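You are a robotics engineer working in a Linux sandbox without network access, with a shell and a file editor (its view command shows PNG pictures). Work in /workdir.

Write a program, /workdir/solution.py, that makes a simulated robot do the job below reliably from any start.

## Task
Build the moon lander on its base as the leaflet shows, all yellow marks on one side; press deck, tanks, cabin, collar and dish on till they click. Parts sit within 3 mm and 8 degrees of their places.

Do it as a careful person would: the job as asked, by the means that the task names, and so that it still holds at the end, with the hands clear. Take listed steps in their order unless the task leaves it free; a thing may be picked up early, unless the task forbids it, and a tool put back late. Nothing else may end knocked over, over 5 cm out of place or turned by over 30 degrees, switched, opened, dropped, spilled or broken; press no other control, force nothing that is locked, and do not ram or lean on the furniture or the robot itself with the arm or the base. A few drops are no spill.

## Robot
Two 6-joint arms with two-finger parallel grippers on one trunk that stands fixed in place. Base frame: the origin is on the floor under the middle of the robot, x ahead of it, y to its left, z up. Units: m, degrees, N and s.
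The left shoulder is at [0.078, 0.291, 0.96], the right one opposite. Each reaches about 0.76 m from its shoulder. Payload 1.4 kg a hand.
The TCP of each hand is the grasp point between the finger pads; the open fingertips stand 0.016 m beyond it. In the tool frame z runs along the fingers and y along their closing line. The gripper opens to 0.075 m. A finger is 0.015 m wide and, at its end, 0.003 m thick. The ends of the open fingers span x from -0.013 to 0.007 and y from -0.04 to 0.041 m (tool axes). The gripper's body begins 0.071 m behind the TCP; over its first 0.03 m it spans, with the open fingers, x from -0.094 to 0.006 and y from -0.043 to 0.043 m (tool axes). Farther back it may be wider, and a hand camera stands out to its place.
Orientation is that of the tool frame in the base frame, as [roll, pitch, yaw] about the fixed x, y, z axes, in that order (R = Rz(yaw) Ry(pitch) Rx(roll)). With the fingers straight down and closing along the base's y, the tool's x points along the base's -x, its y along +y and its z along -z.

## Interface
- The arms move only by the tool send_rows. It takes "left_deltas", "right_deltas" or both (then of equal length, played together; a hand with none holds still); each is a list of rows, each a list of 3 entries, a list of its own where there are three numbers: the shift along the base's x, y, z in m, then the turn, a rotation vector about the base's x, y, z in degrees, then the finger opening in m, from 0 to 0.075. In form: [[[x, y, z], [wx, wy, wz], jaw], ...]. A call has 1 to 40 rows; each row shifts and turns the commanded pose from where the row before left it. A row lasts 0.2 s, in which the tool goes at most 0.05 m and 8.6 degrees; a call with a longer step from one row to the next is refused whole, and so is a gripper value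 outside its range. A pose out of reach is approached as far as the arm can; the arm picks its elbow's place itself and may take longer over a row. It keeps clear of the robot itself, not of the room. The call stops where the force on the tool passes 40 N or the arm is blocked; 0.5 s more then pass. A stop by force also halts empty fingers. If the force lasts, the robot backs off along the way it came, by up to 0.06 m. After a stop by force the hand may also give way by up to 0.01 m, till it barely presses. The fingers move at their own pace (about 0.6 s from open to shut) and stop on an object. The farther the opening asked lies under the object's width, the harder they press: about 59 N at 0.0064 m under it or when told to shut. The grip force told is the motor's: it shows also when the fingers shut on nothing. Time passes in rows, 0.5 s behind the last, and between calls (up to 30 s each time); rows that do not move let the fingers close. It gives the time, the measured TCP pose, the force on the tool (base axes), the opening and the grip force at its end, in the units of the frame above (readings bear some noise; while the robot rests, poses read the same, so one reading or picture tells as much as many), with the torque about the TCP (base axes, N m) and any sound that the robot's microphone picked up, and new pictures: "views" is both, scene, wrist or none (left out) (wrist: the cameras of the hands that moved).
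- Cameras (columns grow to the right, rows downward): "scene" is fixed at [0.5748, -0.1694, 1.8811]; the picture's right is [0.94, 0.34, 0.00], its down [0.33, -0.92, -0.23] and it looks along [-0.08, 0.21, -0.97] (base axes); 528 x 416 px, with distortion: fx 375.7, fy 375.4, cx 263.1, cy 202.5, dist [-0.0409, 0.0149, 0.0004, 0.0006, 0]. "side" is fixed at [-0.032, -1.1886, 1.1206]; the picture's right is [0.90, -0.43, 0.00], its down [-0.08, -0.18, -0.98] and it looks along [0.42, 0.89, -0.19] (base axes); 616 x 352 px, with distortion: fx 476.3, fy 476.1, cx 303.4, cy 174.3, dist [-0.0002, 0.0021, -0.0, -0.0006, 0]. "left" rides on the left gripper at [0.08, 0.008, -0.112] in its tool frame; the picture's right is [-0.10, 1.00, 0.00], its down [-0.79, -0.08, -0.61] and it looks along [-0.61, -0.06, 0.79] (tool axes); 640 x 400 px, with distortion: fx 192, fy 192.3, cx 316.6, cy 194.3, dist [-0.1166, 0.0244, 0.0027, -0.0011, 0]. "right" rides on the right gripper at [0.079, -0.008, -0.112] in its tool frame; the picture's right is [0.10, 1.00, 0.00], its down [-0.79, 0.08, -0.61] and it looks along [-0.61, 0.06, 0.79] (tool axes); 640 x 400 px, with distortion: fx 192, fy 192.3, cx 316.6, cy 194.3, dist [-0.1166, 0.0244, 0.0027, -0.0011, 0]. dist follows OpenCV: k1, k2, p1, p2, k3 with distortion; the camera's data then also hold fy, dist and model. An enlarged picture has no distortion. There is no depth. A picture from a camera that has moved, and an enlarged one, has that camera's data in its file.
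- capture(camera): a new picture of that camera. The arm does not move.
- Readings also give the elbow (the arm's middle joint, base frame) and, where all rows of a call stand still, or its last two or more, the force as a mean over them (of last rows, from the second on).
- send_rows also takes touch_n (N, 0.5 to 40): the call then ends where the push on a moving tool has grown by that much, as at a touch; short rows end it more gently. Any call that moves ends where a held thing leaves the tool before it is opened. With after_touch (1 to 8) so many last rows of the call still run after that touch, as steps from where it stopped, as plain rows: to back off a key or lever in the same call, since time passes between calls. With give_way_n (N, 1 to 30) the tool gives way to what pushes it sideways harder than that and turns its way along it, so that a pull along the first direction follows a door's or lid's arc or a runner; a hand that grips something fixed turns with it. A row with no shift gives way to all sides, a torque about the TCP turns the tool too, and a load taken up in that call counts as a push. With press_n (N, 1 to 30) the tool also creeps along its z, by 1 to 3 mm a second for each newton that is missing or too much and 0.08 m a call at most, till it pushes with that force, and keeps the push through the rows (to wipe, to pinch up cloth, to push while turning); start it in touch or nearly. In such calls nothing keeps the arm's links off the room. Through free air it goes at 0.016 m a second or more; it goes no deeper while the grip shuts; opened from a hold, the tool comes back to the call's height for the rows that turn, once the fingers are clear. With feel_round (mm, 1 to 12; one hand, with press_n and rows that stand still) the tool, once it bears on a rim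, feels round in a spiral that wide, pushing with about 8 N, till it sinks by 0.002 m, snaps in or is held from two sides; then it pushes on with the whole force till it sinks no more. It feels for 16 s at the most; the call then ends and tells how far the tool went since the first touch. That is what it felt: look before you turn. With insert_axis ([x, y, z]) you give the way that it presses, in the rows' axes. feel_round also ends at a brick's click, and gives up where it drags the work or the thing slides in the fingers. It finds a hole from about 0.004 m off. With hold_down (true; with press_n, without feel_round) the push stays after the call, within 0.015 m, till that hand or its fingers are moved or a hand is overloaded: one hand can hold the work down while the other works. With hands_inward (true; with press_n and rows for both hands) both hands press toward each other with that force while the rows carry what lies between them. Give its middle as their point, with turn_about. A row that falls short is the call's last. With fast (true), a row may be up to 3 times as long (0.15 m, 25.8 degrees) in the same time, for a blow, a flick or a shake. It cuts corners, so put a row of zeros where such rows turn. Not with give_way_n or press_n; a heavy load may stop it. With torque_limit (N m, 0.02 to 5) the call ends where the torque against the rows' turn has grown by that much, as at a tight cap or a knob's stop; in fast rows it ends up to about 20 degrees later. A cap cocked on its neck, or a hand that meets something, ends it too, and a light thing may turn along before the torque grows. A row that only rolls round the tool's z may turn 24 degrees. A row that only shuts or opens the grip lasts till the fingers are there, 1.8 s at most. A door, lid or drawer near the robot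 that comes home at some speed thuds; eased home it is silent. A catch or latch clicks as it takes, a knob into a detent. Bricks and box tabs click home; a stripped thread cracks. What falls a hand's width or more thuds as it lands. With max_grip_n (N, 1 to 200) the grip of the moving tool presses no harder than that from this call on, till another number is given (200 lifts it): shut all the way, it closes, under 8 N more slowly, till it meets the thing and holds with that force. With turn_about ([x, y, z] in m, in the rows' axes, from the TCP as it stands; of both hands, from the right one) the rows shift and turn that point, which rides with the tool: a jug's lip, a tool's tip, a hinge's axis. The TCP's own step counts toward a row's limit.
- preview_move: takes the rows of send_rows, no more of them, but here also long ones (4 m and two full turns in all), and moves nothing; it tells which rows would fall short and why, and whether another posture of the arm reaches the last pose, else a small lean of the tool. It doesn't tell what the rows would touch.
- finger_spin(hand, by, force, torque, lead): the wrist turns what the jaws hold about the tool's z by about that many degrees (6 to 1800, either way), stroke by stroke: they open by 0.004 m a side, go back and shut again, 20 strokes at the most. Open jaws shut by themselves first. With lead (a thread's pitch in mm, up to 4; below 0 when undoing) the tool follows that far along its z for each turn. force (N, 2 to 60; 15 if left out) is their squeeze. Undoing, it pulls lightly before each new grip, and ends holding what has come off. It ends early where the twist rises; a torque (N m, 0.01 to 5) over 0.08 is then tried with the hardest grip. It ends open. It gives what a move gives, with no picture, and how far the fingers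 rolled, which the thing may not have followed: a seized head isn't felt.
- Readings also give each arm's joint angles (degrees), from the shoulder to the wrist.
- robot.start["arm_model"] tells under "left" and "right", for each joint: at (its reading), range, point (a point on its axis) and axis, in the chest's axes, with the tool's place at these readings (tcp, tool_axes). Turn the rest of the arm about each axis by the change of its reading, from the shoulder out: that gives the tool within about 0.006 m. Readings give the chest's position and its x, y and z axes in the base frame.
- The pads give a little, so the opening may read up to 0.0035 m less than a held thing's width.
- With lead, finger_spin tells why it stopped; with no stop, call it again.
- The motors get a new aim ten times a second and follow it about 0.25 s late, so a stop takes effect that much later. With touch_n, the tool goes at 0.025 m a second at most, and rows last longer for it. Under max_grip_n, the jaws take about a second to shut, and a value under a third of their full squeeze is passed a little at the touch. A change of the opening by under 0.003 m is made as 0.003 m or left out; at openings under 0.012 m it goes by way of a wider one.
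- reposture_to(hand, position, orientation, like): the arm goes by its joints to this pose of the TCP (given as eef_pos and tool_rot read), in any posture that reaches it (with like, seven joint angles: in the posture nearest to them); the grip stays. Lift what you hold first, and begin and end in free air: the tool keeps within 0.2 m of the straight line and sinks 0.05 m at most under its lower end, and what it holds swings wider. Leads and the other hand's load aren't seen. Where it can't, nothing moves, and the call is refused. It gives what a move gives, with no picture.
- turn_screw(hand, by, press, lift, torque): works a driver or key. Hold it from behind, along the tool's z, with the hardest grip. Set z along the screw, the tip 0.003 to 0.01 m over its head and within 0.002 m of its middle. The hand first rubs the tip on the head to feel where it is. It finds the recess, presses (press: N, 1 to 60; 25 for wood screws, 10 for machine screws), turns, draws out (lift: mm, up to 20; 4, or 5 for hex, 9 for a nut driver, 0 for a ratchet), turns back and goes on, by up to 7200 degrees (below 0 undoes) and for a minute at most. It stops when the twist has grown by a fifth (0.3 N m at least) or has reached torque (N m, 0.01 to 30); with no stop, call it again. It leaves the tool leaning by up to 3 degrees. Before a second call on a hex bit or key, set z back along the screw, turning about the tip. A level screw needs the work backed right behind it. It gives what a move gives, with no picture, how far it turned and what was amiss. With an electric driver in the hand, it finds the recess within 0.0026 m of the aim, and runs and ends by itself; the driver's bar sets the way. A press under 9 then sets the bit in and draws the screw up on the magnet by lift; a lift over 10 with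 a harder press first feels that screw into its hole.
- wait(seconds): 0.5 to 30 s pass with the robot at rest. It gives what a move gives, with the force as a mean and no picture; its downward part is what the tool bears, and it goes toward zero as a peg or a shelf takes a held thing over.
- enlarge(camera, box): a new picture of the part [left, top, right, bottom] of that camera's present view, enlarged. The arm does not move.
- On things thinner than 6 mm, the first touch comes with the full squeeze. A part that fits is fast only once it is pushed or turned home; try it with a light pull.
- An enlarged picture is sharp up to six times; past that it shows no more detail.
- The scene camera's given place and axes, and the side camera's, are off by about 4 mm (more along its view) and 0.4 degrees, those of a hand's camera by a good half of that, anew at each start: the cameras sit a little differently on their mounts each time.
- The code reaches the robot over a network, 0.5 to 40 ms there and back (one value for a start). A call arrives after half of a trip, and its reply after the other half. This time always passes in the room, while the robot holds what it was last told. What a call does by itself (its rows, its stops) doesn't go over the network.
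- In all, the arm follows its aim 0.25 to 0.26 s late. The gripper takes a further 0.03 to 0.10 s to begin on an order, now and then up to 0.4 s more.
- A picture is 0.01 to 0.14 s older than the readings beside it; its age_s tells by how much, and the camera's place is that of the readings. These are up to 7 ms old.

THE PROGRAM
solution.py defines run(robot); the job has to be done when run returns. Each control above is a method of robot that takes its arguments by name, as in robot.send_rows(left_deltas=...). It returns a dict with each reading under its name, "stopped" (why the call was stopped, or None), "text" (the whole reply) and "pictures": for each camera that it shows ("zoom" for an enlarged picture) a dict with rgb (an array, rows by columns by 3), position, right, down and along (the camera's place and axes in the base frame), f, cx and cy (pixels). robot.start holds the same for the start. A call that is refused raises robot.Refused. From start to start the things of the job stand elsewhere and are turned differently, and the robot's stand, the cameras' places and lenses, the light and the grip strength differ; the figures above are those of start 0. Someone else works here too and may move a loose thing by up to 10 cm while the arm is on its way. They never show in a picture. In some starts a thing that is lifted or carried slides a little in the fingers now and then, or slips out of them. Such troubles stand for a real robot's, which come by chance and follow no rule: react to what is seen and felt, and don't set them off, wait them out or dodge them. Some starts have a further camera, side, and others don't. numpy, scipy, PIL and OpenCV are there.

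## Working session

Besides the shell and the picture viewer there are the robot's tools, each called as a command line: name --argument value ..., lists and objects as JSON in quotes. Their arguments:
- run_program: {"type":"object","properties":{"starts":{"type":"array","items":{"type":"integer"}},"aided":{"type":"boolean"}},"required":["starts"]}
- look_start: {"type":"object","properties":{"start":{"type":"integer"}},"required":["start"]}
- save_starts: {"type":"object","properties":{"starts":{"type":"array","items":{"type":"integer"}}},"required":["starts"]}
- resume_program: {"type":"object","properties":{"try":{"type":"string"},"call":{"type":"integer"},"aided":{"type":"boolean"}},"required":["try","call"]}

Start 0 reads:
time_s: 0.0
left_eef_pos: [0.2943, 0.1607, 1.0105]
left_tool_rot: [179.6, 0.7, 179.5]
left_contact_force: [-0.8, 0.3, 1.0]
left_torque: [0.01, 0.01, -0.01]
left_grip_width: 0.0751
left_finger_force: 0.1
left_joint angles: [27.1, 8.5, 0.0, 88.3, 82.6, 90.7, 26.5]
left_elbow: [0.113, 0.2729, 1.2211]
right_eef_pos: [0.2864, -0.4211, 0.9986]
right_tool_rot: [-179.9, -1.2, 179.5]
right_contact_force: [0.1, 0.1, 0.3]
right_torque: [-0.02, 0.0, 0.02]
right_grip_width: 0.0751
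right_finger_force: 0.1
right_joint angles: [-23.8, 6.3, 0.0, 93.9, 80.9, 90.6, -23.3]
right_elbow: [0.105, -0.32, 1.2221]
chest position: [0.0002, 0.0, 0.9601]
chest axes: [[1.0, 0.0004, 0.0], [-0.0004, 1.0, 0.0], [0.0, 0.0, 1.0]]
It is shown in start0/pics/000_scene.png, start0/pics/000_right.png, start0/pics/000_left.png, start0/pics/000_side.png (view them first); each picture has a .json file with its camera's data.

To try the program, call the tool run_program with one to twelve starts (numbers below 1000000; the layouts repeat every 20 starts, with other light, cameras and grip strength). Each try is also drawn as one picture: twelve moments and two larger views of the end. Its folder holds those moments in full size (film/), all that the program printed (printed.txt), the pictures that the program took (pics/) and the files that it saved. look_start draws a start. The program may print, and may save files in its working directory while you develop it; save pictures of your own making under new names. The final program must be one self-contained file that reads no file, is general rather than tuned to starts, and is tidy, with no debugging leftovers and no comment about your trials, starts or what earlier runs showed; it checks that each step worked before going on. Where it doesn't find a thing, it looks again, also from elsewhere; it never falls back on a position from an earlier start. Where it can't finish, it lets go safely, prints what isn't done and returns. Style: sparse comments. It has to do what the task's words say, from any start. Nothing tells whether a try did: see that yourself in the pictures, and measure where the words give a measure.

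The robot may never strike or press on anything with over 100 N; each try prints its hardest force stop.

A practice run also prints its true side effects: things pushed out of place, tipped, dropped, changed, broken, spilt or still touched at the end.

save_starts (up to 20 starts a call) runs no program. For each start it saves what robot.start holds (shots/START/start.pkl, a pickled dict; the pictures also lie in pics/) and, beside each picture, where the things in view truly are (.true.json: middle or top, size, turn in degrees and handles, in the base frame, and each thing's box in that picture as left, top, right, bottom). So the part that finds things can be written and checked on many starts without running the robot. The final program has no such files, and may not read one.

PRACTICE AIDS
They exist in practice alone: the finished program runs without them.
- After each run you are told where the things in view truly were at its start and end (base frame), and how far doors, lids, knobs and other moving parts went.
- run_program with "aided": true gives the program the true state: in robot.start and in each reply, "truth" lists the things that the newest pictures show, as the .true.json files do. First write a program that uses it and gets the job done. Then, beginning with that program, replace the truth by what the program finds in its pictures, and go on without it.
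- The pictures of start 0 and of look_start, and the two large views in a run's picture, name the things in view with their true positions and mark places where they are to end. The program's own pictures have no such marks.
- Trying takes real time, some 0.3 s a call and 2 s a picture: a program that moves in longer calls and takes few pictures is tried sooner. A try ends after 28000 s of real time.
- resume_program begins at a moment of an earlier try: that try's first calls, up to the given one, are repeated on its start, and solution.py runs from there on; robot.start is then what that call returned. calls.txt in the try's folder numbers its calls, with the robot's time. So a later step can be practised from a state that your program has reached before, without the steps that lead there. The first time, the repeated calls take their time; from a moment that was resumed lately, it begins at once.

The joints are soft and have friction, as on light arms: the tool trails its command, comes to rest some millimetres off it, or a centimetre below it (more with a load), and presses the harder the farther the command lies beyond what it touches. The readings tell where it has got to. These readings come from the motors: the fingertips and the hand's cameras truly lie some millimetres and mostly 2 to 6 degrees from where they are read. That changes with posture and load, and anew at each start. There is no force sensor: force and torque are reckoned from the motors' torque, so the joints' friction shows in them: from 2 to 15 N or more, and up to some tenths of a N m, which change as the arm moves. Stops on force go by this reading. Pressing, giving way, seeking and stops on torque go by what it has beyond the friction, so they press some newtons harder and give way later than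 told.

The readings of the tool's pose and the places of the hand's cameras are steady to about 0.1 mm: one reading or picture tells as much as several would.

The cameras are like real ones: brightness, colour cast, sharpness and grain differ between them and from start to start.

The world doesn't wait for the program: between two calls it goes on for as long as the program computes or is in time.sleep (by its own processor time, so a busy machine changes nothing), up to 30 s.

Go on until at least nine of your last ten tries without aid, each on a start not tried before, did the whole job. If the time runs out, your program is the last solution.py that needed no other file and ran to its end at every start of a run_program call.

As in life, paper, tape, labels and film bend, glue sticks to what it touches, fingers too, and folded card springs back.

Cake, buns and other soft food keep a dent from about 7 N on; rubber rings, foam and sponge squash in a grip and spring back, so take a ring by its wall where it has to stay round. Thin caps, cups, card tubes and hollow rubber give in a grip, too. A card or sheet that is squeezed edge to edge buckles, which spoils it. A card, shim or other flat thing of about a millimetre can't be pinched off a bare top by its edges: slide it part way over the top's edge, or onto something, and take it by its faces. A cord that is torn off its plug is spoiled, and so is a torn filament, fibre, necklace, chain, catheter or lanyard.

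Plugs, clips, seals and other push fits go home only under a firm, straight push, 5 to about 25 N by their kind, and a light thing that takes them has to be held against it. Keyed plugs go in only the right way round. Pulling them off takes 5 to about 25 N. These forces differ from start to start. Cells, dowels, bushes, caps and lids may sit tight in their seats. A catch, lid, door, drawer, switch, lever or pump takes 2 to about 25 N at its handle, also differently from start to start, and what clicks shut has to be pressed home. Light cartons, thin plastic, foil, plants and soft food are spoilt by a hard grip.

```bash
cd /workdir; ls -laR . | head -50; for f in start0/pics/*.json; do echo $f; cat $f; echo; done; nproc; free -g; python3 -c "import numpy, scipy, cv2, PIL; print(numpy.__version__, scipy.__version__, cv2.__version__, PIL.__version__)"
```

```text
.:
total 16
drwxr-xr-x  4 agent agent 4096 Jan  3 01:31 .
drwxr-xr-x 22 root  root  4096 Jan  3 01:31 ..
drwxr-xr-x  2 agent agent 4096 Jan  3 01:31 pics
drwxr-xr-x  3 agent agent 4096 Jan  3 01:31 start0

./pics:
total 8
drwxr-xr-x 2 agent agent 4096 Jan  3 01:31 .
drwxr-xr-x 4 agent agent 4096 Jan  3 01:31 ..

./start0:
total 12
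drwxr-xr-x 3 agent agent 4096 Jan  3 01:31 .
drwxr-xr-x 4 agent agent 4096 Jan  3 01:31 ..
drwxr-xr-x 2 agent agent 4096 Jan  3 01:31 pics

./start0/pics:
total 1380
drwxr-xr-x 2 agent agent   4096 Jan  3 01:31 .
drwxr-xr-x 3 agent agent   4096 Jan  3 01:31 ..
-rw-r--r-- 1 agent agent    276 Jan  1  1970 000_left.json
-rw-r--r-- 1 agent agent 340435 Jan  1  1970 000_left.png
-rw-r--r-- 1 agent agent    278 Jan  1  1970 000_right.json
-rw-r--r-- 1 agent agent 336915 Jan  1  1970 000_right.png
-rw-r--r-- 1 agent agent    275 Jan  1  1970 000_scene.json
-rw-r--r-- 1 agent agent 339795 Jan  1  1970 000_scene.png
-rw-r--r-- 1 agent agent    274 Jan  1  1970 000_side.json
-rw-r--r-- 1 agent agent 361509 Jan  1  1970 000_side.png
start0/pics/000_left.json
{"position": [0.2137, 0.1687, 1.1212], "right": [0.1089, 0.994, 0.0066], "down": [0.7789, -0.0896, 0.6208], "along": [0.6177, -0.0624, -0.784], "f": 192.0, "cx": 316.6, "cy": 194.3, "fy": 192.3, "dist": [-0.1166, 0.0244, 0.0027, -0.0011, 0], "model": "radial", "age_s": 0.032}
start0/pics/000_right.json
{"position": [0.2099, -0.4283, 1.113], "right": [-0.0864, 0.9963, -0.0005], "down": [0.8014, 0.0698, 0.5941], "along": [0.5919, 0.0509, -0.8044], "f": 192.0, "cx": 316.6, "cy": 194.3, "fy": 192.3, "dist": [-0.1166, 0.0244, 0.0027, -0.0011, 0], "model": "radial", "age_s": 0.048}
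start0/pics/000_scene.json
{"position": [0.5748, -0.1694, 1.8811], "right": [0.9418, 0.3362, 0.0], "down": [0.3276, -0.9176, -0.2251], "along": [-0.0757, 0.212, -0.9743], "f": 375.7, "cx": 263.1, "cy": 202.5, "fy": 375.4, "dist": [-0.0409, 0.0149, 0.0004, 0.0006, 0], "model": "radial", "age_s": 0.034}
start0/pics/000_side.json
{"position": [-0.032, -1.1886, 1.1206], "right": [0.9039, -0.4277, 0.0], "down": [-0.0833, -0.176, -0.9809], "along": [0.4196, 0.8866, -0.1947], "f": 476.3, "cx": 303.4, "cy": 174.3, "fy": 476.1, "dist": [-0.0002, 0.0021, -0.0, -0.0006, 0], "model": "radial", "age_s": 0.05}
2
               total        used        free      shared  buff/cache   available
Mem:               3           0           3           0           0           3
Swap:              0           0           0
2.3.5 1.16.1 4.12.0 12.3.0
```

View /workdir/start0/pics/000_scene.png

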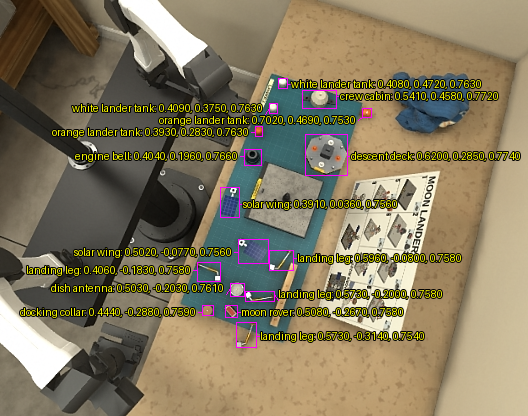

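View /workdir/start0/pics/000_right.png

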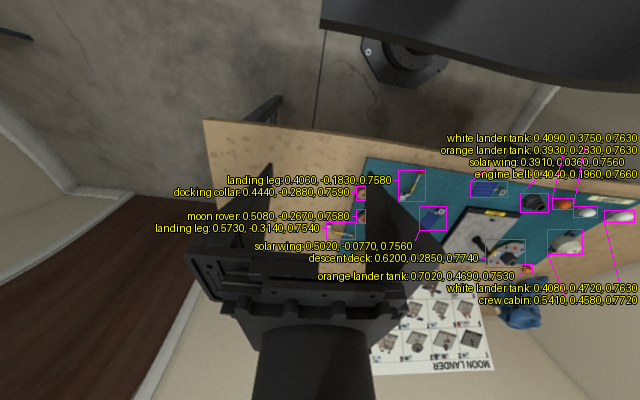

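View /workdir/start0/pics/000_left.png

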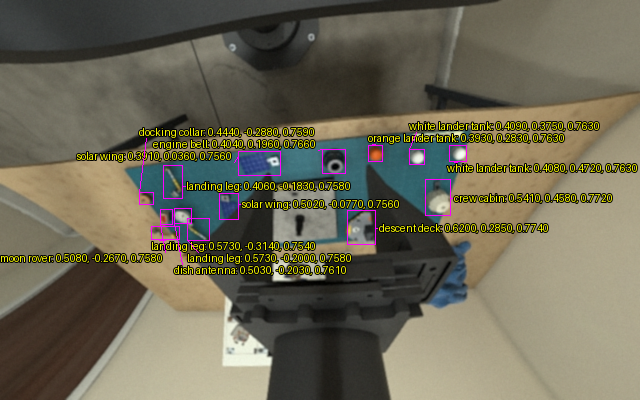

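View /workdir/start0/pics/000_side.png

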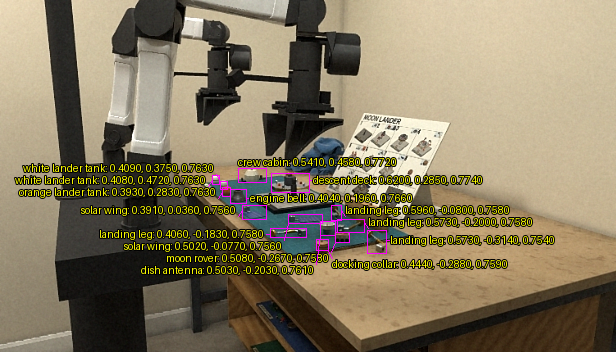

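save_starts --starts '[0,1,2,3,4,5,6,7,8,9,10,11,12,13,14,15,16,17,18,19]'

```text
shots/0: start.pkl, pics/000_scene.true.json, pics/000_right.true.json, pics/000_left.true.json, pics/000_side.true.json
shots/1: start.pkl, pics/000_scene.true.json, pics/000_right.true.json, pics/000_left.true.json, pics/000_side.true.json
shots/2: start.pkl, pics/000_scene.true.json, pics/000_right.true.json, pics/000_left.true.json, pics/000_side.true.json
shots/3: start.pkl, pics/000_scene.true.json, pics/000_right.true.json, pics/000_left.true.json, pics/000_side.true.json
shots/4: start.pkl, pics/000_scene.true.json, pics/000_right.true.json, pics/000_left.true.json, pics/000_side.true.json
shots/5: start.pkl, pics/000_scene.true.json, pics/000_right.true.json, pics/000_left.true.json, pics/000_side.true.json
shots/6: start.pkl, pics/000_scene.true.json, pics/000_right.true.json, pics/000_left.true.json, pics/000_side.true.json
shots/7: start.pkl, pics/000_scene.true.json, pics/000_right.true.json, pics/000_left.true.json, pics/000_side.true.json
shots/8: start.pkl, pics/000_scene.true.json, pics/000_right.true.json, pics/000_left.true.json, pics/000_side.true.json
shots/9: start.pkl, pics/000_scene.true.json, pics/000_right.true.json, pics/000_left.true.json, pics/000_side.true.json
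shots/10: start.pkl, pics/000_scene.true.json, pics/000_right.true.json, pics/000_left.true.json, pics/000_side.true.json
shots/11: start.pkl, pics/000_scene.true.json, pics/000_right.true.json, pics/000_left.true.json, pics/000_side.true.json
shots/12: start.pkl, pics/000_scene.true.json, pics/000_right.true.json, pics/000_left.true.json, pics/000_side.true.json
shots/13: start.pkl, pics/000_scene.true.json, pics/000_right.true.json, pics/000_left.true.json, pics/000_side.true.json
shots/14: start.pkl, pics/000_scene.true.json, pics/000_right.true.json, pics/000_left.true.json, pics/000_side.true.json
shots/15: start.pkl, pics/000_scene.true.json, pics/000_right.true.json, pics/000_left.true.json, pics/000_side.true.json
shots/16: start.pkl, pics/000_scene.true.json, pics/000_right.true.json, pics/000_left.true.json, pics/000_side.true.json
shots/17: start.pkl, pics/000_scene.true.json, pics/000_right.true.json, pics/000_left.true.json, pics/000_side.true.json
shots/18: start.pkl, pics/000_scene.true.json, pics/000_right.true.json, pics/000_left.true.json, pics/000_side.true.json
shots/19: start.pkl, pics/000_scene.true.json, pics/000_right.true.json, pics/000_left.true.json, pics/000_side.true.json
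```

```bash
cd /workdir; ls -R shots | head -40; cat shots/0/pics/*scene*.true.json; python3 -c "
import pickle
s=pickle.load(open('shots/0/start.pkl','rb'))
for k,v in s.items():
    if k!='pictures': print(k, v)
for k,v in s['pictures'].items(): print(k, {a:(b if a!='rgb' else b.shape) for a,b in v.items()})
"
```

```text
shots:
0
1
10
11
12
13
14
15
16
17
18
19
2
3
4
5
6
7
8
9

shots/0:
pics
start.pkl

shots/0/pics:
000_left.json
000_left.png
000_left.true.json
000_right.json
000_right.png
000_right.true.json
000_scene.json
000_scene.png
000_scene.true.json
000_side.json
000_side.png
000_side.true.json

{"time_s": 0.0, "things": [{"name": "engine bell", "centre": [0.404, 0.196, 0.766], "size": [0.05, 0.05, 0.034], "yaw": -93.0, "tilt": 0, "foot_top_z": [0.749, 0.783], "box": [244, 149, 261, 165]}, {"name": "landing leg", "centre": [0.406, -0.183, 0.758], "size": [0.056, 0.02, 0.068], "yaw": 109.0, "tilt": 92, "foot_top_z": [0.747, 0.769], "box": [197, 262, 220, 281]}, {"name": "landing leg", "centre": [0.596, -0.08, 0.758], "size": [0.056, 0.02, 0.068], "yaw": 4.0, "tilt": 92, "foot_top_z": [0.747, 0.769], "box": [269, 250, 293, 270]}, {"name": "landing leg", "centre": [0.573, -0.314, 0.754], "size": [0.056, 0.02, 0.068], "yaw": 19.0, "tilt": 100, "foot_top_z": [0.738, 0.769], "box": [236, 322, 256, 347]}, {"name": "landing leg", "centre": [0.573, -0.2, 0.758], "size": [0.056, 0.02, 0.068], "yaw": -42.0, "tilt": 92, "foot_top_z": [0.747, 0.769], "box": [245, 291, 274, 301]}, {"name": "solar wing", "centre": [0.502, -0.077, 0.756], "size": [0.088, 0.044, 0.014], "yaw": -11.0, "tilt": 0, "foot_top_z": [0.749, 0.763], "box": [238, 239, 268, 263]}, {"name": "solar wing", "centre": [0.391, 0.036, 0.756], "size": [0.088, 0.044, 0.014], "yaw": -84.0, "tilt": 0, "foot_top_z":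 [0.749, 0.763], "box": [220, 187, 239, 217]}, {"name": "moon rover", "centre": [0.508, -0.267, 0.758], "size": [0.034, 0.022, 0.018], "yaw": -28.0, "tilt": 0, "foot_top_z": [0.749, 0.767], "box": [225, 305, 237, 317]}, {"name": "descent deck", "centre": [0.62, 0.285, 0.774], "size": [0.124, 0.124, 0.051], "yaw": -4.0, "tilt": 0, "foot_top_z": [0.749, 0.8], "box": [305, 134, 347, 175]}, {"name": "orange lander tank", "centre": [0.702, 0.469, 0.753], "size": [0.026, 0.026, 0.028], "yaw": -83.0, "tilt": 90, "foot_top_z": [0.737, 0.768], "box": [362, 108, 371, 117]}, {"name": "orange lander tank", "centre": [0.393, 0.283, 0.763], "size": [0.026, 0.026, 0.028], "yaw": 44.0, "tilt": 0, "foot_top_z": [0.749, 0.777], "box": [255, 126, 262, 136]}, {"name": "white lander tank", "centre": [0.408, 0.472, 0.763], "size": [0.026, 0.026, 0.028], "yaw": 117.0, "tilt": 0, "foot_top_z": [0.749, 0.777], "box": [278, 78, 287, 88]}, {"name": "white lander tank", "centre": [0.409, 0.375, 0.763], "size": [0.026, 0.026, 0.028], "yaw": 52.0, "tilt": 0, "foot_top_z": [0.749, 0.777], "box": [269, 103, 277, 113]}, {"name": "crew cabin", "centre": [0.541, 0.458, 0.772], "size": [0.112, 0.054, 0.047], "yaw": -169.0, "tilt": 0, "foot_top_z": [0.749, 0.796], "box": [302, 90, 336, 108]}, {"name": "docking collar", "centre": [0.444, -0.288, 0.759], "size": [0.028, 0.028, 0.021], "yaw": 121.0, "tilt": 0, "foot_top_z": [0.749, 0.77], "box": [202, 305, 213, 315]}, {"name": "dish antenna", "centre": [0.503, -0.203, 0.761], "size": [0.038, 0.038, 0.025], "yaw": 28.0, "tilt": 0, "foot_top_z": [0.749, 0.774], "box": [230, 283, 244, 296]}]}stopped None
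text time_s: 0.0
left_eef_pos: [0.2943, 0.1607, 1.0105]
left_tool_rot: [179.6, 0.7, 179.5]
left_contact_force: [-0.8, 0.3, 1.0]
left_torque: [0.01, 0.01, -0.01]
left_grip_width: 0.0751
left_finger_force: 0.1
left_joint angles: [27.1, 8.5, 0.0, 88.3, 82.6, 90.7, 26.5]
left_elbow: [0.113, 0.2729, 1.2211]
right_eef_pos: [0.2864, -0.4211, 0.9986]
right_tool_rot: [-179.9, -1.2, 179.5]
right_contact_force: [0.1, 0.1, 0.3]
right_torque: [-0.02, 0.0, 0.02]
right_grip_width: 0.0751
right_finger_force: 0.1
right_joint angles: [-23.8, 6.3, 0.0, 93.9, 80.9, 90.6, -23.3]
right_elbow: [0.105, -0.32, 1.2221]
chest position: [0.0002, 0.0, 0.9601]
chest axes: [[1.0, 0.0004, 0.0], [-0.0004, 1.0, 0.0], [0.0, 0.0, 1.0]]
time_s 0.0
left_eef_pos [0.2943, 0.1607, 1.0105]
left_tool_rot [179.6, 0.7, 179.5]
left_contact_force [-0.8, 0.3, 1.0]
left_torque [0.01, 0.01, -0.01]
left_grip_width 0.0751
left_finger_force 0.1
left_joint angles [27.1, 8.5, 0.0, 88.3, 82.6, 90.7, 26.5]
left_elbow [0.113, 0.2729, 1.2211]
right_eef_pos [0.2864, -0.4211, 0.9986]
right_tool_rot [-179.9, -1.2, 179.5]
right_contact_force [0.1, 0.1, 0.3]
right_torque [-0.02, 0.0, 0.02]
right_grip_width 0.0751
right_finger_force 0.1
right_joint angles [-23.8, 6.3, 0.0, 93.9, 80.9, 90.6, -23.3]
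right_elbow [0.105, -0.32, 1.2221]
chest position [0.0002, 0.0, 0.9601]
chest axes [[1.0, 0.0004, 0.0], [-0.0004, 1.0, 0.0], [0.0, 0.0, 1.0]]
arm_model {'left': {'at': [27.06, 8.53, 0.01, 88.33, 82.65, 90.65, 26.48], 'range': [[-148.0, 173.0], [-88.0, 118.0], [0.0, 0.0], [2.0, 175.0], [-88.0, 88.0], [2.0, 178.0], [-118.0, 118.0]], 'point': [[0.06, 0.3, -0.0409], [0.0778, 0.2909, 0.0], [0.0778, 0.2909, 0.0], [0.1127, 0.2731, 0.2611], [0.3357, 0.1592, 0.2913], [0.3714, 0.1409, 0.2177], [0.3367, 0.1591, 0.1821]], 'axis': [[0.0, 0.0, -1.0], [0.4549, 0.8906, 0.0], [0.0, 0.0, 0.0], [0.4549, 0.8906, 0.0], [0.4549, 0.8906, 0.0], [0.8905, -0.4549, 0.0084], [-0.0127, -0.0063, 0.9999]], 'slides': [False, False, False, False, False, False, False], 'tcp': [0.2944, 0.1604, 0.0505], 'tool_axes': [[-0.9999, 0.01, -0.0126], [0.0099, 0.9999, 0.0064], [0.0127, 0.0063, -0.9999]]}, 'right': {'at': [-23.85, 6.31, 0.0, 93.94, 80.85, 90.58, -23.3], 'range': [[-148.0, 173.0], [-88.0, 118.0], [0.0, 0.0], [2.0, 175.0], [-88.0, 88.0], [2.0, 178.0], [-118.0, 118.0]], 'point': [[0.06, -0.3, -0.0409], [0.0783, -0.3081, 0.0], [0.0783, -0.3081, 0.0], [0.1049, -0.3198, 0.2624], [0.3351, -0.4216, 0.2778], [0.3699, -0.437, 0.2031], [0.333, -0.4211, 0.1686]], 'axis': [[0.0, 0.0, 1.0], [0.4043, 0.9146, 0.0], [0.0, 0.0, 0.0], [0.4043, 0.9146, 0.0], [0.4043, 0.9146, 0.0], [-0.9144, 0.4043, 0.0192], [-0.0217, -0.0015, -0.9998]], 'slides': [False, False, False, False, False, False, False], 'tcp': [0.2862, -0.4209, 0.0386], 'tool_axes': [[-0.9997, 0.0094, 0.0217], [0.0094, 1.0, -0.0017], [-0.0217, -0.0015, -0.9998]]}}
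scene {'position': array([ 0.5748, -0.1694,  1.8811]), 'right': array([0.9418, 0.3362, 0.    ]), 'down': array([ 0.3276, -0.9176, -0.2251]), 'along': array([-0.0757,  0.212 , -0.9743]), 'f': 375.7, 'cx': 263.1, 'cy': 202.5, 'fy': 375.4, 'dist': array([-0.0409,  0.0149,  0.0004,  0.0006,  0.    ]), 'model': 'radial', 'age_s': 0.034, 'rgb': (416, 528, 3)}
right {'position': array([ 0.2099, -0.4283,  1.113 ]), 'right': array([-8.640e-02,  9.963e-01, -5.000e-04]), 'down': array([0.8014, 0.0698, 0.5941]), 'along': array([ 0.5919,  0.0509, -0.8044]), 'f': 192.0, 'cx': 316.6, 'cy': 194.3, 'fy': 192.3, 'dist': array([-0.1166,  0.0244,  0.0027, -0.0011,  0.    ]), 'model': 'radial', 'age_s': 0.048, 'rgb': (400, 640, 3)}
left {'position': array([0.2137, 0.1687, 1.1212]), 'right': array([0.1089, 0.994 , 0.0066]), 'down': array([ 0.7789, -0.0896,  0.6208]), 'along': array([ 0.6177, -0.0624, -0.784 ]), 'f': 192.0, 'cx': 316.6, 'cy': 194.3, 'fy': 192.3, 'dist': array([-0.1166,  0.0244,  0.0027, -0.0011,  0.    ]), 'model': 'radial', 'age_s': 0.032, 'rgb': (400, 640, 3)}
side {'position': array([-0.032 , -1.1886,  1.1206]), 'right': array([ 0.9039, -0.4277,  0.    ]), 'down': array([-0.0833, -0.176 , -0.9809]), 'along': array([ 0.4196,  0.8866, -0.1947]), 'f': 476.3, 'cx': 303.4, 'cy': 174.3, 'fy': 476.1, 'dist': array([-0.0002,  0.0021, -0.    , -0.0006,  0.    ]), 'model': 'radial', 'age_s': 0.05, 'rgb': (352, 616, 3)}
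```

```bash
cd /workdir; mkdir -p v; python3 -c "
from PIL import Image
for k in range(0,20,4):
    W=Image.new('RGB',(1584//3*2*2//2*2//2*1+0,1))
    ims=[Image.open(f'shots/{i}/pics/000_scene.png') for i in range(k,k+4)]
    w,h=ims[0].size
    M=Image.new('RGB',(w*2,h*2))
    for j,im in enumerate(ims): M.paste(im,((j%2)*w,(j//2)*h))
    M=M.resize((int(w*3),int(h*3)),Image.LANCZOS)
    M.save(f'v/m{k}.png')
    print([im.size for im in ims])
"
cat > solution.py <<'E'
import numpy as np
from PIL import Image
def run(robot):
    def z(cam, box, name):
        r = robot.enlarge(camera=cam, box=box)
        p = r['pictures']['zoom']
        print(name, r['text'], {k:(v if k!='rgb' else v.shape) for k,v in p.items()})
        Image.fromarray(p['rgb']).save(name+'.png')
    z('scene',[310,165,445,340],'leaf')
    z('scene',[330,165,440,255],'leaf1')
    z('scene',[310,245,425,340],'leaf2')
    z('side',[335,105,455,200],'leafs')
    z('scene',[245,150,335,240],'base')
    z('scene',[290,75,380,180],'deck')
    z('scene',[190,235,300,350],'legs')
    z('scene',[210,70,300,220],'tanks')
    z('side',[200,155,400,260],'sideall')
E
```

```text
[(528, 416), (528, 416), (528, 416), (528, 416)]
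[(528, 416), (528, 416), (528, 416), (528, 416)]
[(528, 416), (528, 416), (528, 416), (528, 416)]
[(528, 416), (528, 416), (528, 416), (528, 416)]
[(528, 416), (528, 416), (528, 416), (528, 416)]
```

run_program --starts '[0]' --aided true

```text
start 0: the program ran to its end; ended at 1 s after 9 calls; force stops 0; side effects: none; picture: runs/002_start0/film.png
truly, at the start (base frame, m): engine bell middle [0.404, 0.196, 0.766], turned -93.0 degrees; landing leg middle [0.406, -0.183, 0.758], turned 109.0 degrees; landing leg middle [0.596, -0.08, 0.758], turned 4.0 degrees; landing leg middle [0.573, -0.314, 0.754], turned 19.0 degrees; landing leg middle [0.573, -0.2, 0.758], turned -42.0 degrees; solar wing middle [0.502, -0.077, 0.756], turned -11.0 degrees; solar wing middle [0.391, 0.036, 0.756], turned -84.0 degrees; moon rover middle [0.508, -0.267, 0.758], turned -28.0 degrees; descent deck middle [0.62, 0.285, 0.774], turned -4.0 degrees; orange lander tank middle [0.702, 0.469, 0.753], turned -83.0 degrees; orange lander tank middle [0.393, 0.283, 0.763], turned 44.0 degrees; white lander tank middle [0.408, 0.472, 0.763], turned 117.0 degrees; white lander tank middle [0.409, 0.375, 0.763], turned 52.0 degrees; crew cabin middle [0.541, 0.458, 0.772], turned -169.0 degrees; docking collar middle [0.444, -0.288, 0.759], turned 121.0 degrees; dish antenna middle [0.503, -0.203, 0.761], turned 28.0 degrees
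truly, at the end (base frame, m): engine bell middle [0.404, 0.196, 0.766], turned -93.0 degrees; landing leg middle [0.406, -0.183, 0.758], turned 109.0 degrees; landing leg middle [0.596, -0.08, 0.758], turned 4.0 degrees; landing leg middle [0.573, -0.314, 0.754], turned 19.0 degrees; landing leg middle [0.573, -0.2, 0.758], turned -42.0 degrees; solar wing middle [0.502, -0.077, 0.756], turned -11.0 degrees; solar wing middle [0.391, 0.036, 0.756], turned -84.0 degrees; moon rover middle [0.508, -0.267, 0.758], turned -28.0 degrees; descent deck middle [0.62, 0.285, 0.774], turned -4.0 degrees; orange lander tank middle [0.702, 0.469, 0.753], turned -83.0 degrees; orange lander tank middle [0.393, 0.283, 0.763], turned 44.0 degrees; white lander tank middle [0.408, 0.472, 0.763], turned 117.0 degrees; white lander tank middle [0.409, 0.375, 0.763], turned 52.0 degrees; crew cabin middle [0.541, 0.458, 0.772], turned -169.0 degrees; docking collar middle [0.444, -0.288, 0.759], turned 121.0 degrees; dish antenna middle [0.503, -0.203, 0.761], turned 28.0 degrees
'rgb': (419, 528, 3)}
leaf1 4.61 times; it has an f, cx and cy of its own {'position': array([ 0.5748, -0.1694,  1.8811]), 'right': array([0.9418, 0.3362, 0.    ]), 'down': array([ 0.3276, -0.9176, -0.2251]), 'along': array([-0.0757,  0.212 , -0.9743]), 'f': 1731.3, 'cx': -301.2, 'cy': 174.4, 'age_s': 0.047, 'rgb': (419, 528, 3)}
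leaf2 4.34 times; it has an f, cx and cy of its own {'position': array([ 0.5748, -0.1694,  1.8811]), 'right': array([0.9418, 0.3362, 0.    ]), 'down': array([ 0.3276, -0.9176, -0.2251]), 'along': array([-0.0757,  0.212 , -0.9743]), 'f': 1629.5, 'cx': -192.7, 'cy': -184.6, 'age_s': 0.03, 'rgb': (419, 528, 3)}
leafs 3.71 times; it has an f, cx and cy of its own {'position': array([-0.032 , -1.1886,  1.1206]), 'right': array([ 0.9039, -0.4277,  0.    ]), 'down': array([-0.0833, -0.176 , -0.9809]), 'along': array([ 0.4196,  0.8866, -0.1947]), 'f': 1768.2, 'cx': -32.4, 'cy': 257.3, 'age_s': 0.053, 'rgb': (353, 616, 3)}
base 4.63 times; it has an f, cx and cy of its own {'position': array([ 0.5748, -0.1694,  1.8811]), 'right': array([0.9418, 0.3362, 0.    ]), 'down': array([ 0.3276, -0.9176, -0.2251]), 'along': array([-0.0757,  0.212 , -0.9743]), 'f': 1741.0, 'cx': 139.1, 'cy': 244.1, 'age_s': 0.033, 'rgb': (419, 528, 3)}
deck 3.94 times; it has an f, cx and cy of its own {'position': array([ 0.5748, -0.1694,  1.8811]), 'right': array([0.9418, 0.3362, 0.    ]), 'down': array([ 0.3276, -0.9176, -0.2251]), 'along': array([-0.0757,  0.212 , -0.9743]), 'f': 1481.2, 'cx': -21.3, 'cy': 507.3, 'age_s': 0.03, 'rgb': (419, 528, 3)}
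legs 3.60 times; it has an f, cx and cy of its own {'position': array([ 0.5748, -0.1694,  1.8811]), 'right': array([0.9418, 0.3362, 0.    ]), 'down': array([ 0.3276, -0.9176, -0.2251]), 'along': array([-0.0757,  0.212 , -0.9743]), 'f': 1353.7, 'cx': 329.8, 'cy': -117.3, 'age_s': 0.046, 'rgb': (419, 528, 3)}
tanks 2.77 times; it has an f, cx and cy of its own {'position': array([ 0.5748, -0.1694,  1.8811]), 'right': array([0.9418, 0.3362, 0.    ]), 'down': array([ 0.3276, -0.9176, -0.2251]), 'along': array([-0.0757,  0.212 , -0.9743]), 'f': 1041.5, 'cx': 286.6, 'cy': 369.8, 'age_s': 0.029, 'rgb': (419, 528, 3)}
sideall 3.08 times; it has an f, cx and cy of its own {'position': array([-0.032 , -1.1886,  1.1206]), 'right': array([ 0.9039, -0.4277,  0.    ]), 'down': array([-0.0833, -0.176 , -0.9809]), 'along': array([ 0.4196,  0.8866, -0.1947]), 'f': 1467.3, 'cx': 318.2, 'cy': 74.1, 'age_s': 0.042, 'rgb': (353, 616, 3)}
```

```bash
cd /workdir; ls -R runs | head -60
```

```text
runs:
002_start0

runs/002_start0:
base.png
calls.txt
deck.png
film
film.png
leaf.png
leaf1.png
leaf2.png
leafs.png
legs.png
pics
printed.txt
sideall.png
solution.py
tanks.png

runs/002_start0/film:
00_0s.png
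01_0s.png
02_0s.png
03_0s.png
04_0s.png
05_0s.png
06_1s.png
07_1s.png
08_1s.png
09_1s.png
10_1s.png
11_1s.png

runs/002_start0/pics:
000_left.json
000_left.png
000_right.json
000_right.png
000_scene.json
000_scene.png
000_side.json
000_side.png
001_zoom.json
001_zoom.png
002_zoom.json
002_zoom.png
003_zoom.json
003_zoom.png
004_zoom.json
004_zoom.png
005_zoom.json
005_zoom.png
006_zoom.json
006_zoom.png
007_zoom.json
007_zoom.png
008_zoom.json
008_zoom.png
009_zoom.json
```

View /workdir/runs/002_start0/leaf.png

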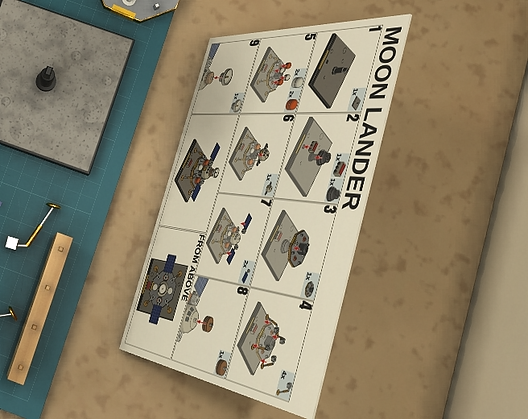

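View /workdir/runs/002_start0/film.png

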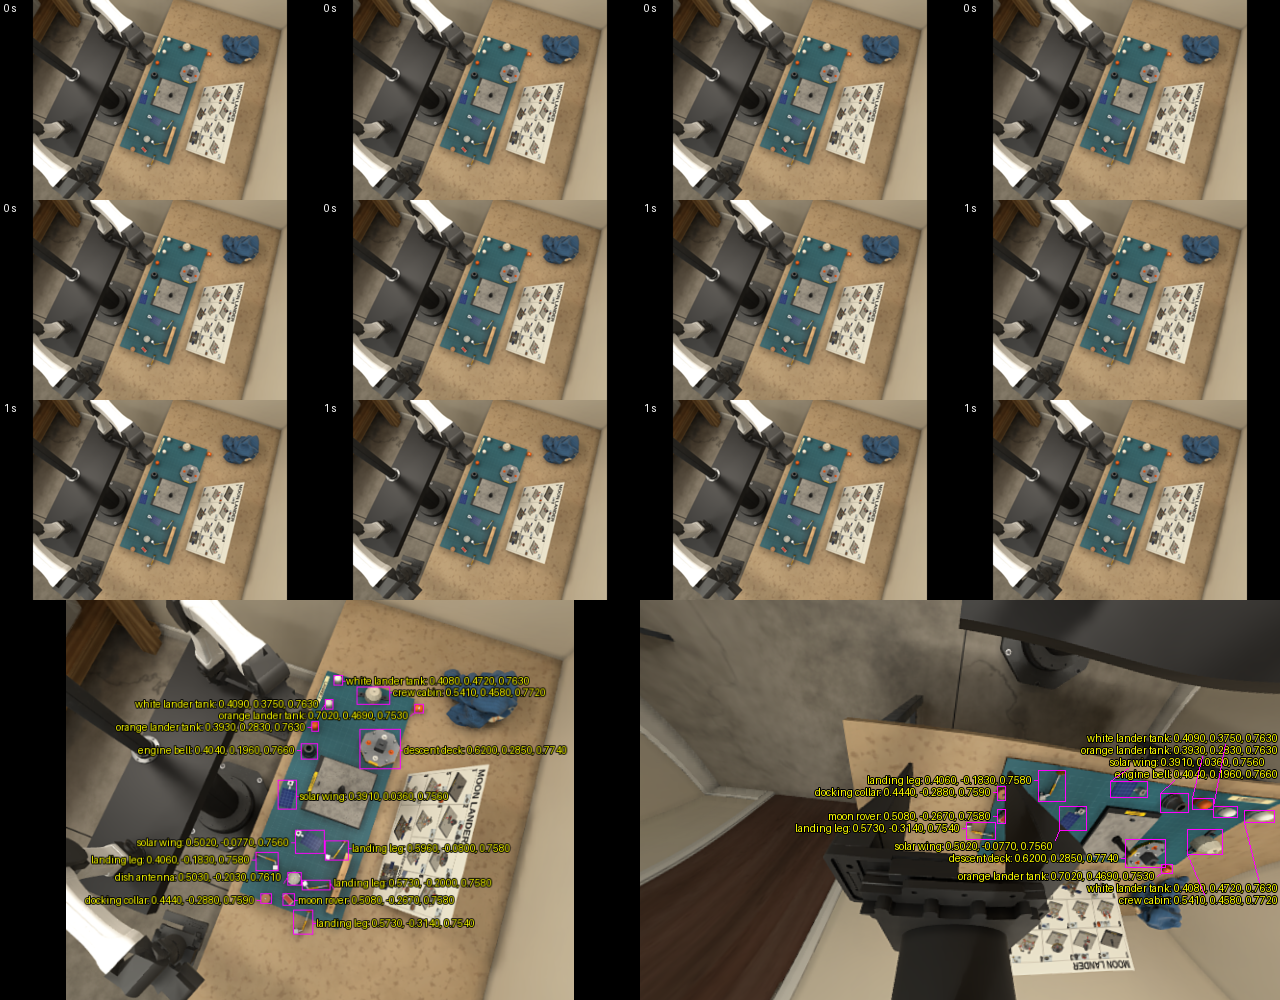

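View /workdir/v/m0.png

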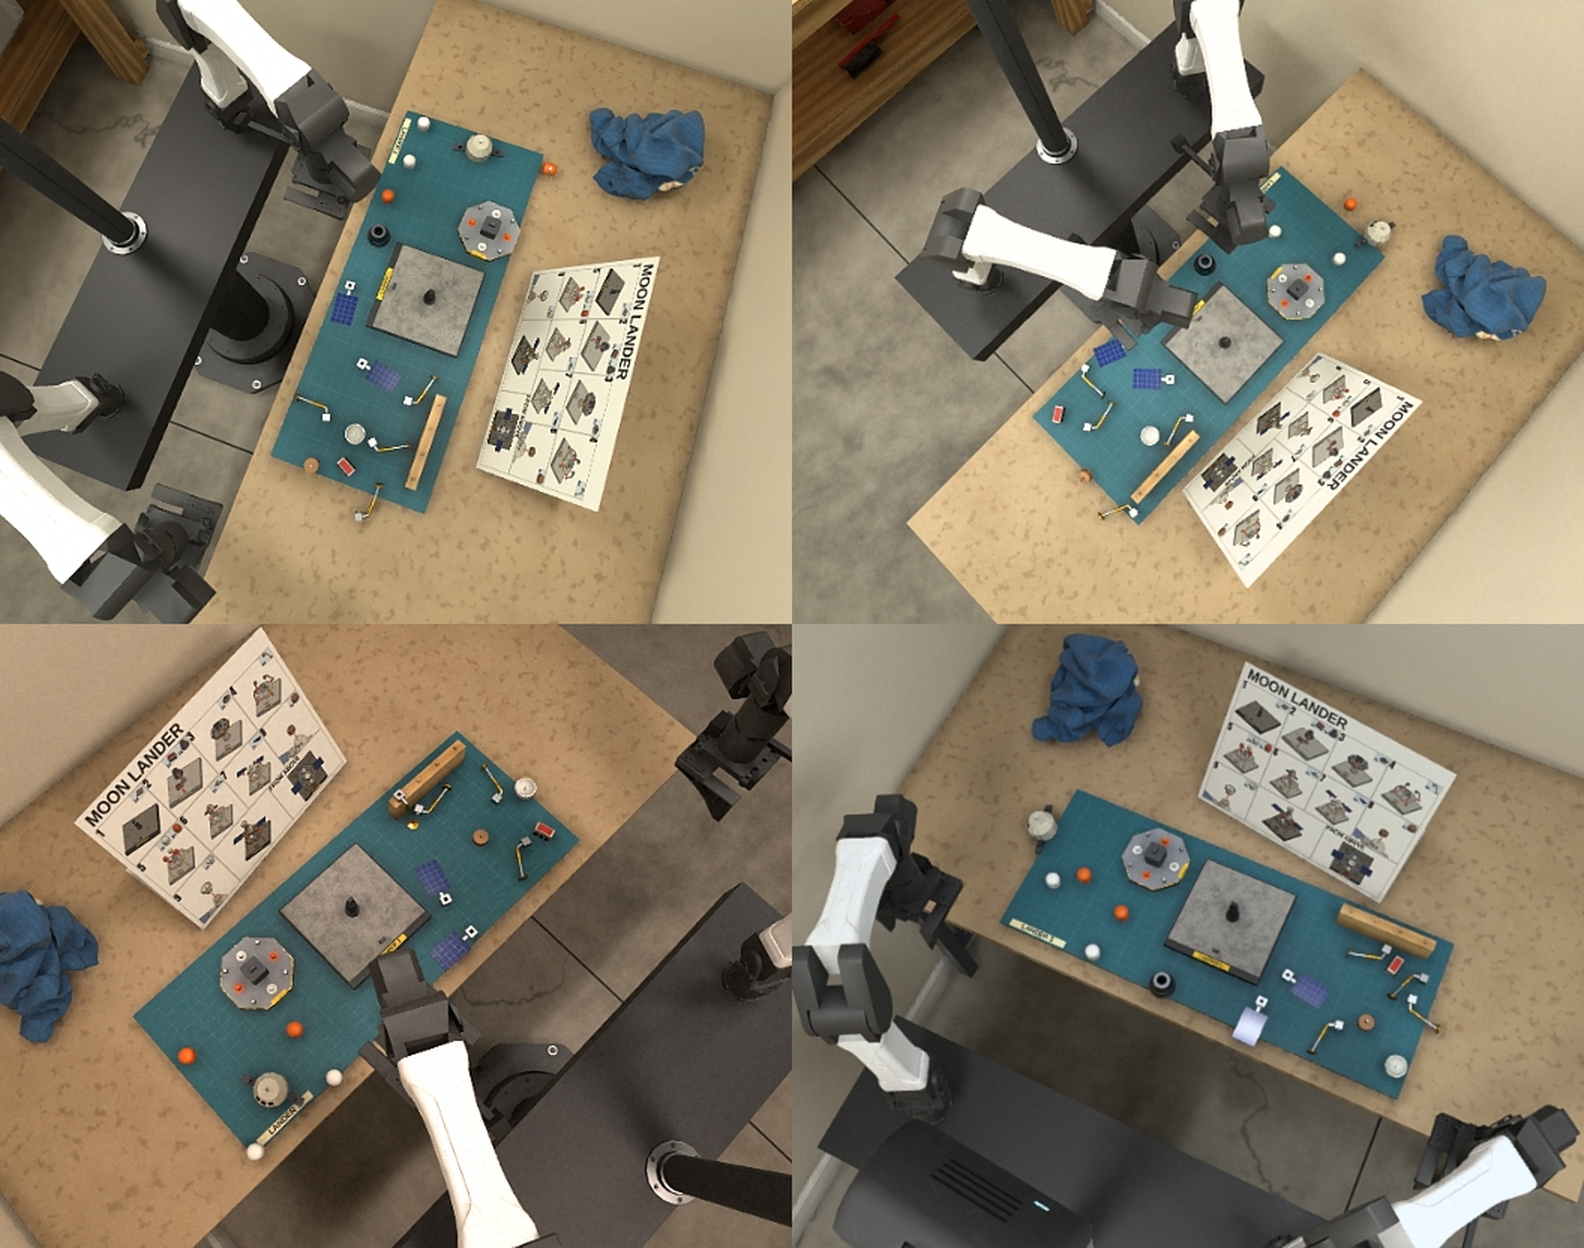

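```bash
cd /workdir; cat > vw.py <<'E'
import sys
from PIL import Image
def mont(files, out, cols=2, scale=1.0):
    ims=[Image.open(f).convert('RGB') for f in files]
    ims=[im.resize((int(im.size[0]*scale),int(im.size[1]*scale)),Image.LANCZOS) for im in ims]
    w=max(i.size[0] for i in ims); h=max(i.size[1] for i in ims)
    rows=(len(ims)+cols-1)//cols
    M=Image.new('RGB',(w*cols,h*rows))
    for j,im in enumerate(ims): M.paste(im,((j%cols)*w,(j//cols)*h))
    M.save(out)
if __name__=='__main__':
    mont(sys.argv[4:], sys.argv[1], int(sys.argv[2]), float(sys.argv[3]))
E
R=runs/002_start0; python3 vw.py v/a.png 2 1.5 $R/base.png $R/deck.png $R/legs.png $R/tanks.png;  python3 vw.py v/b.png 1 2 $R/leafs.png $R/sideall.png
```

```text
(no output)
```

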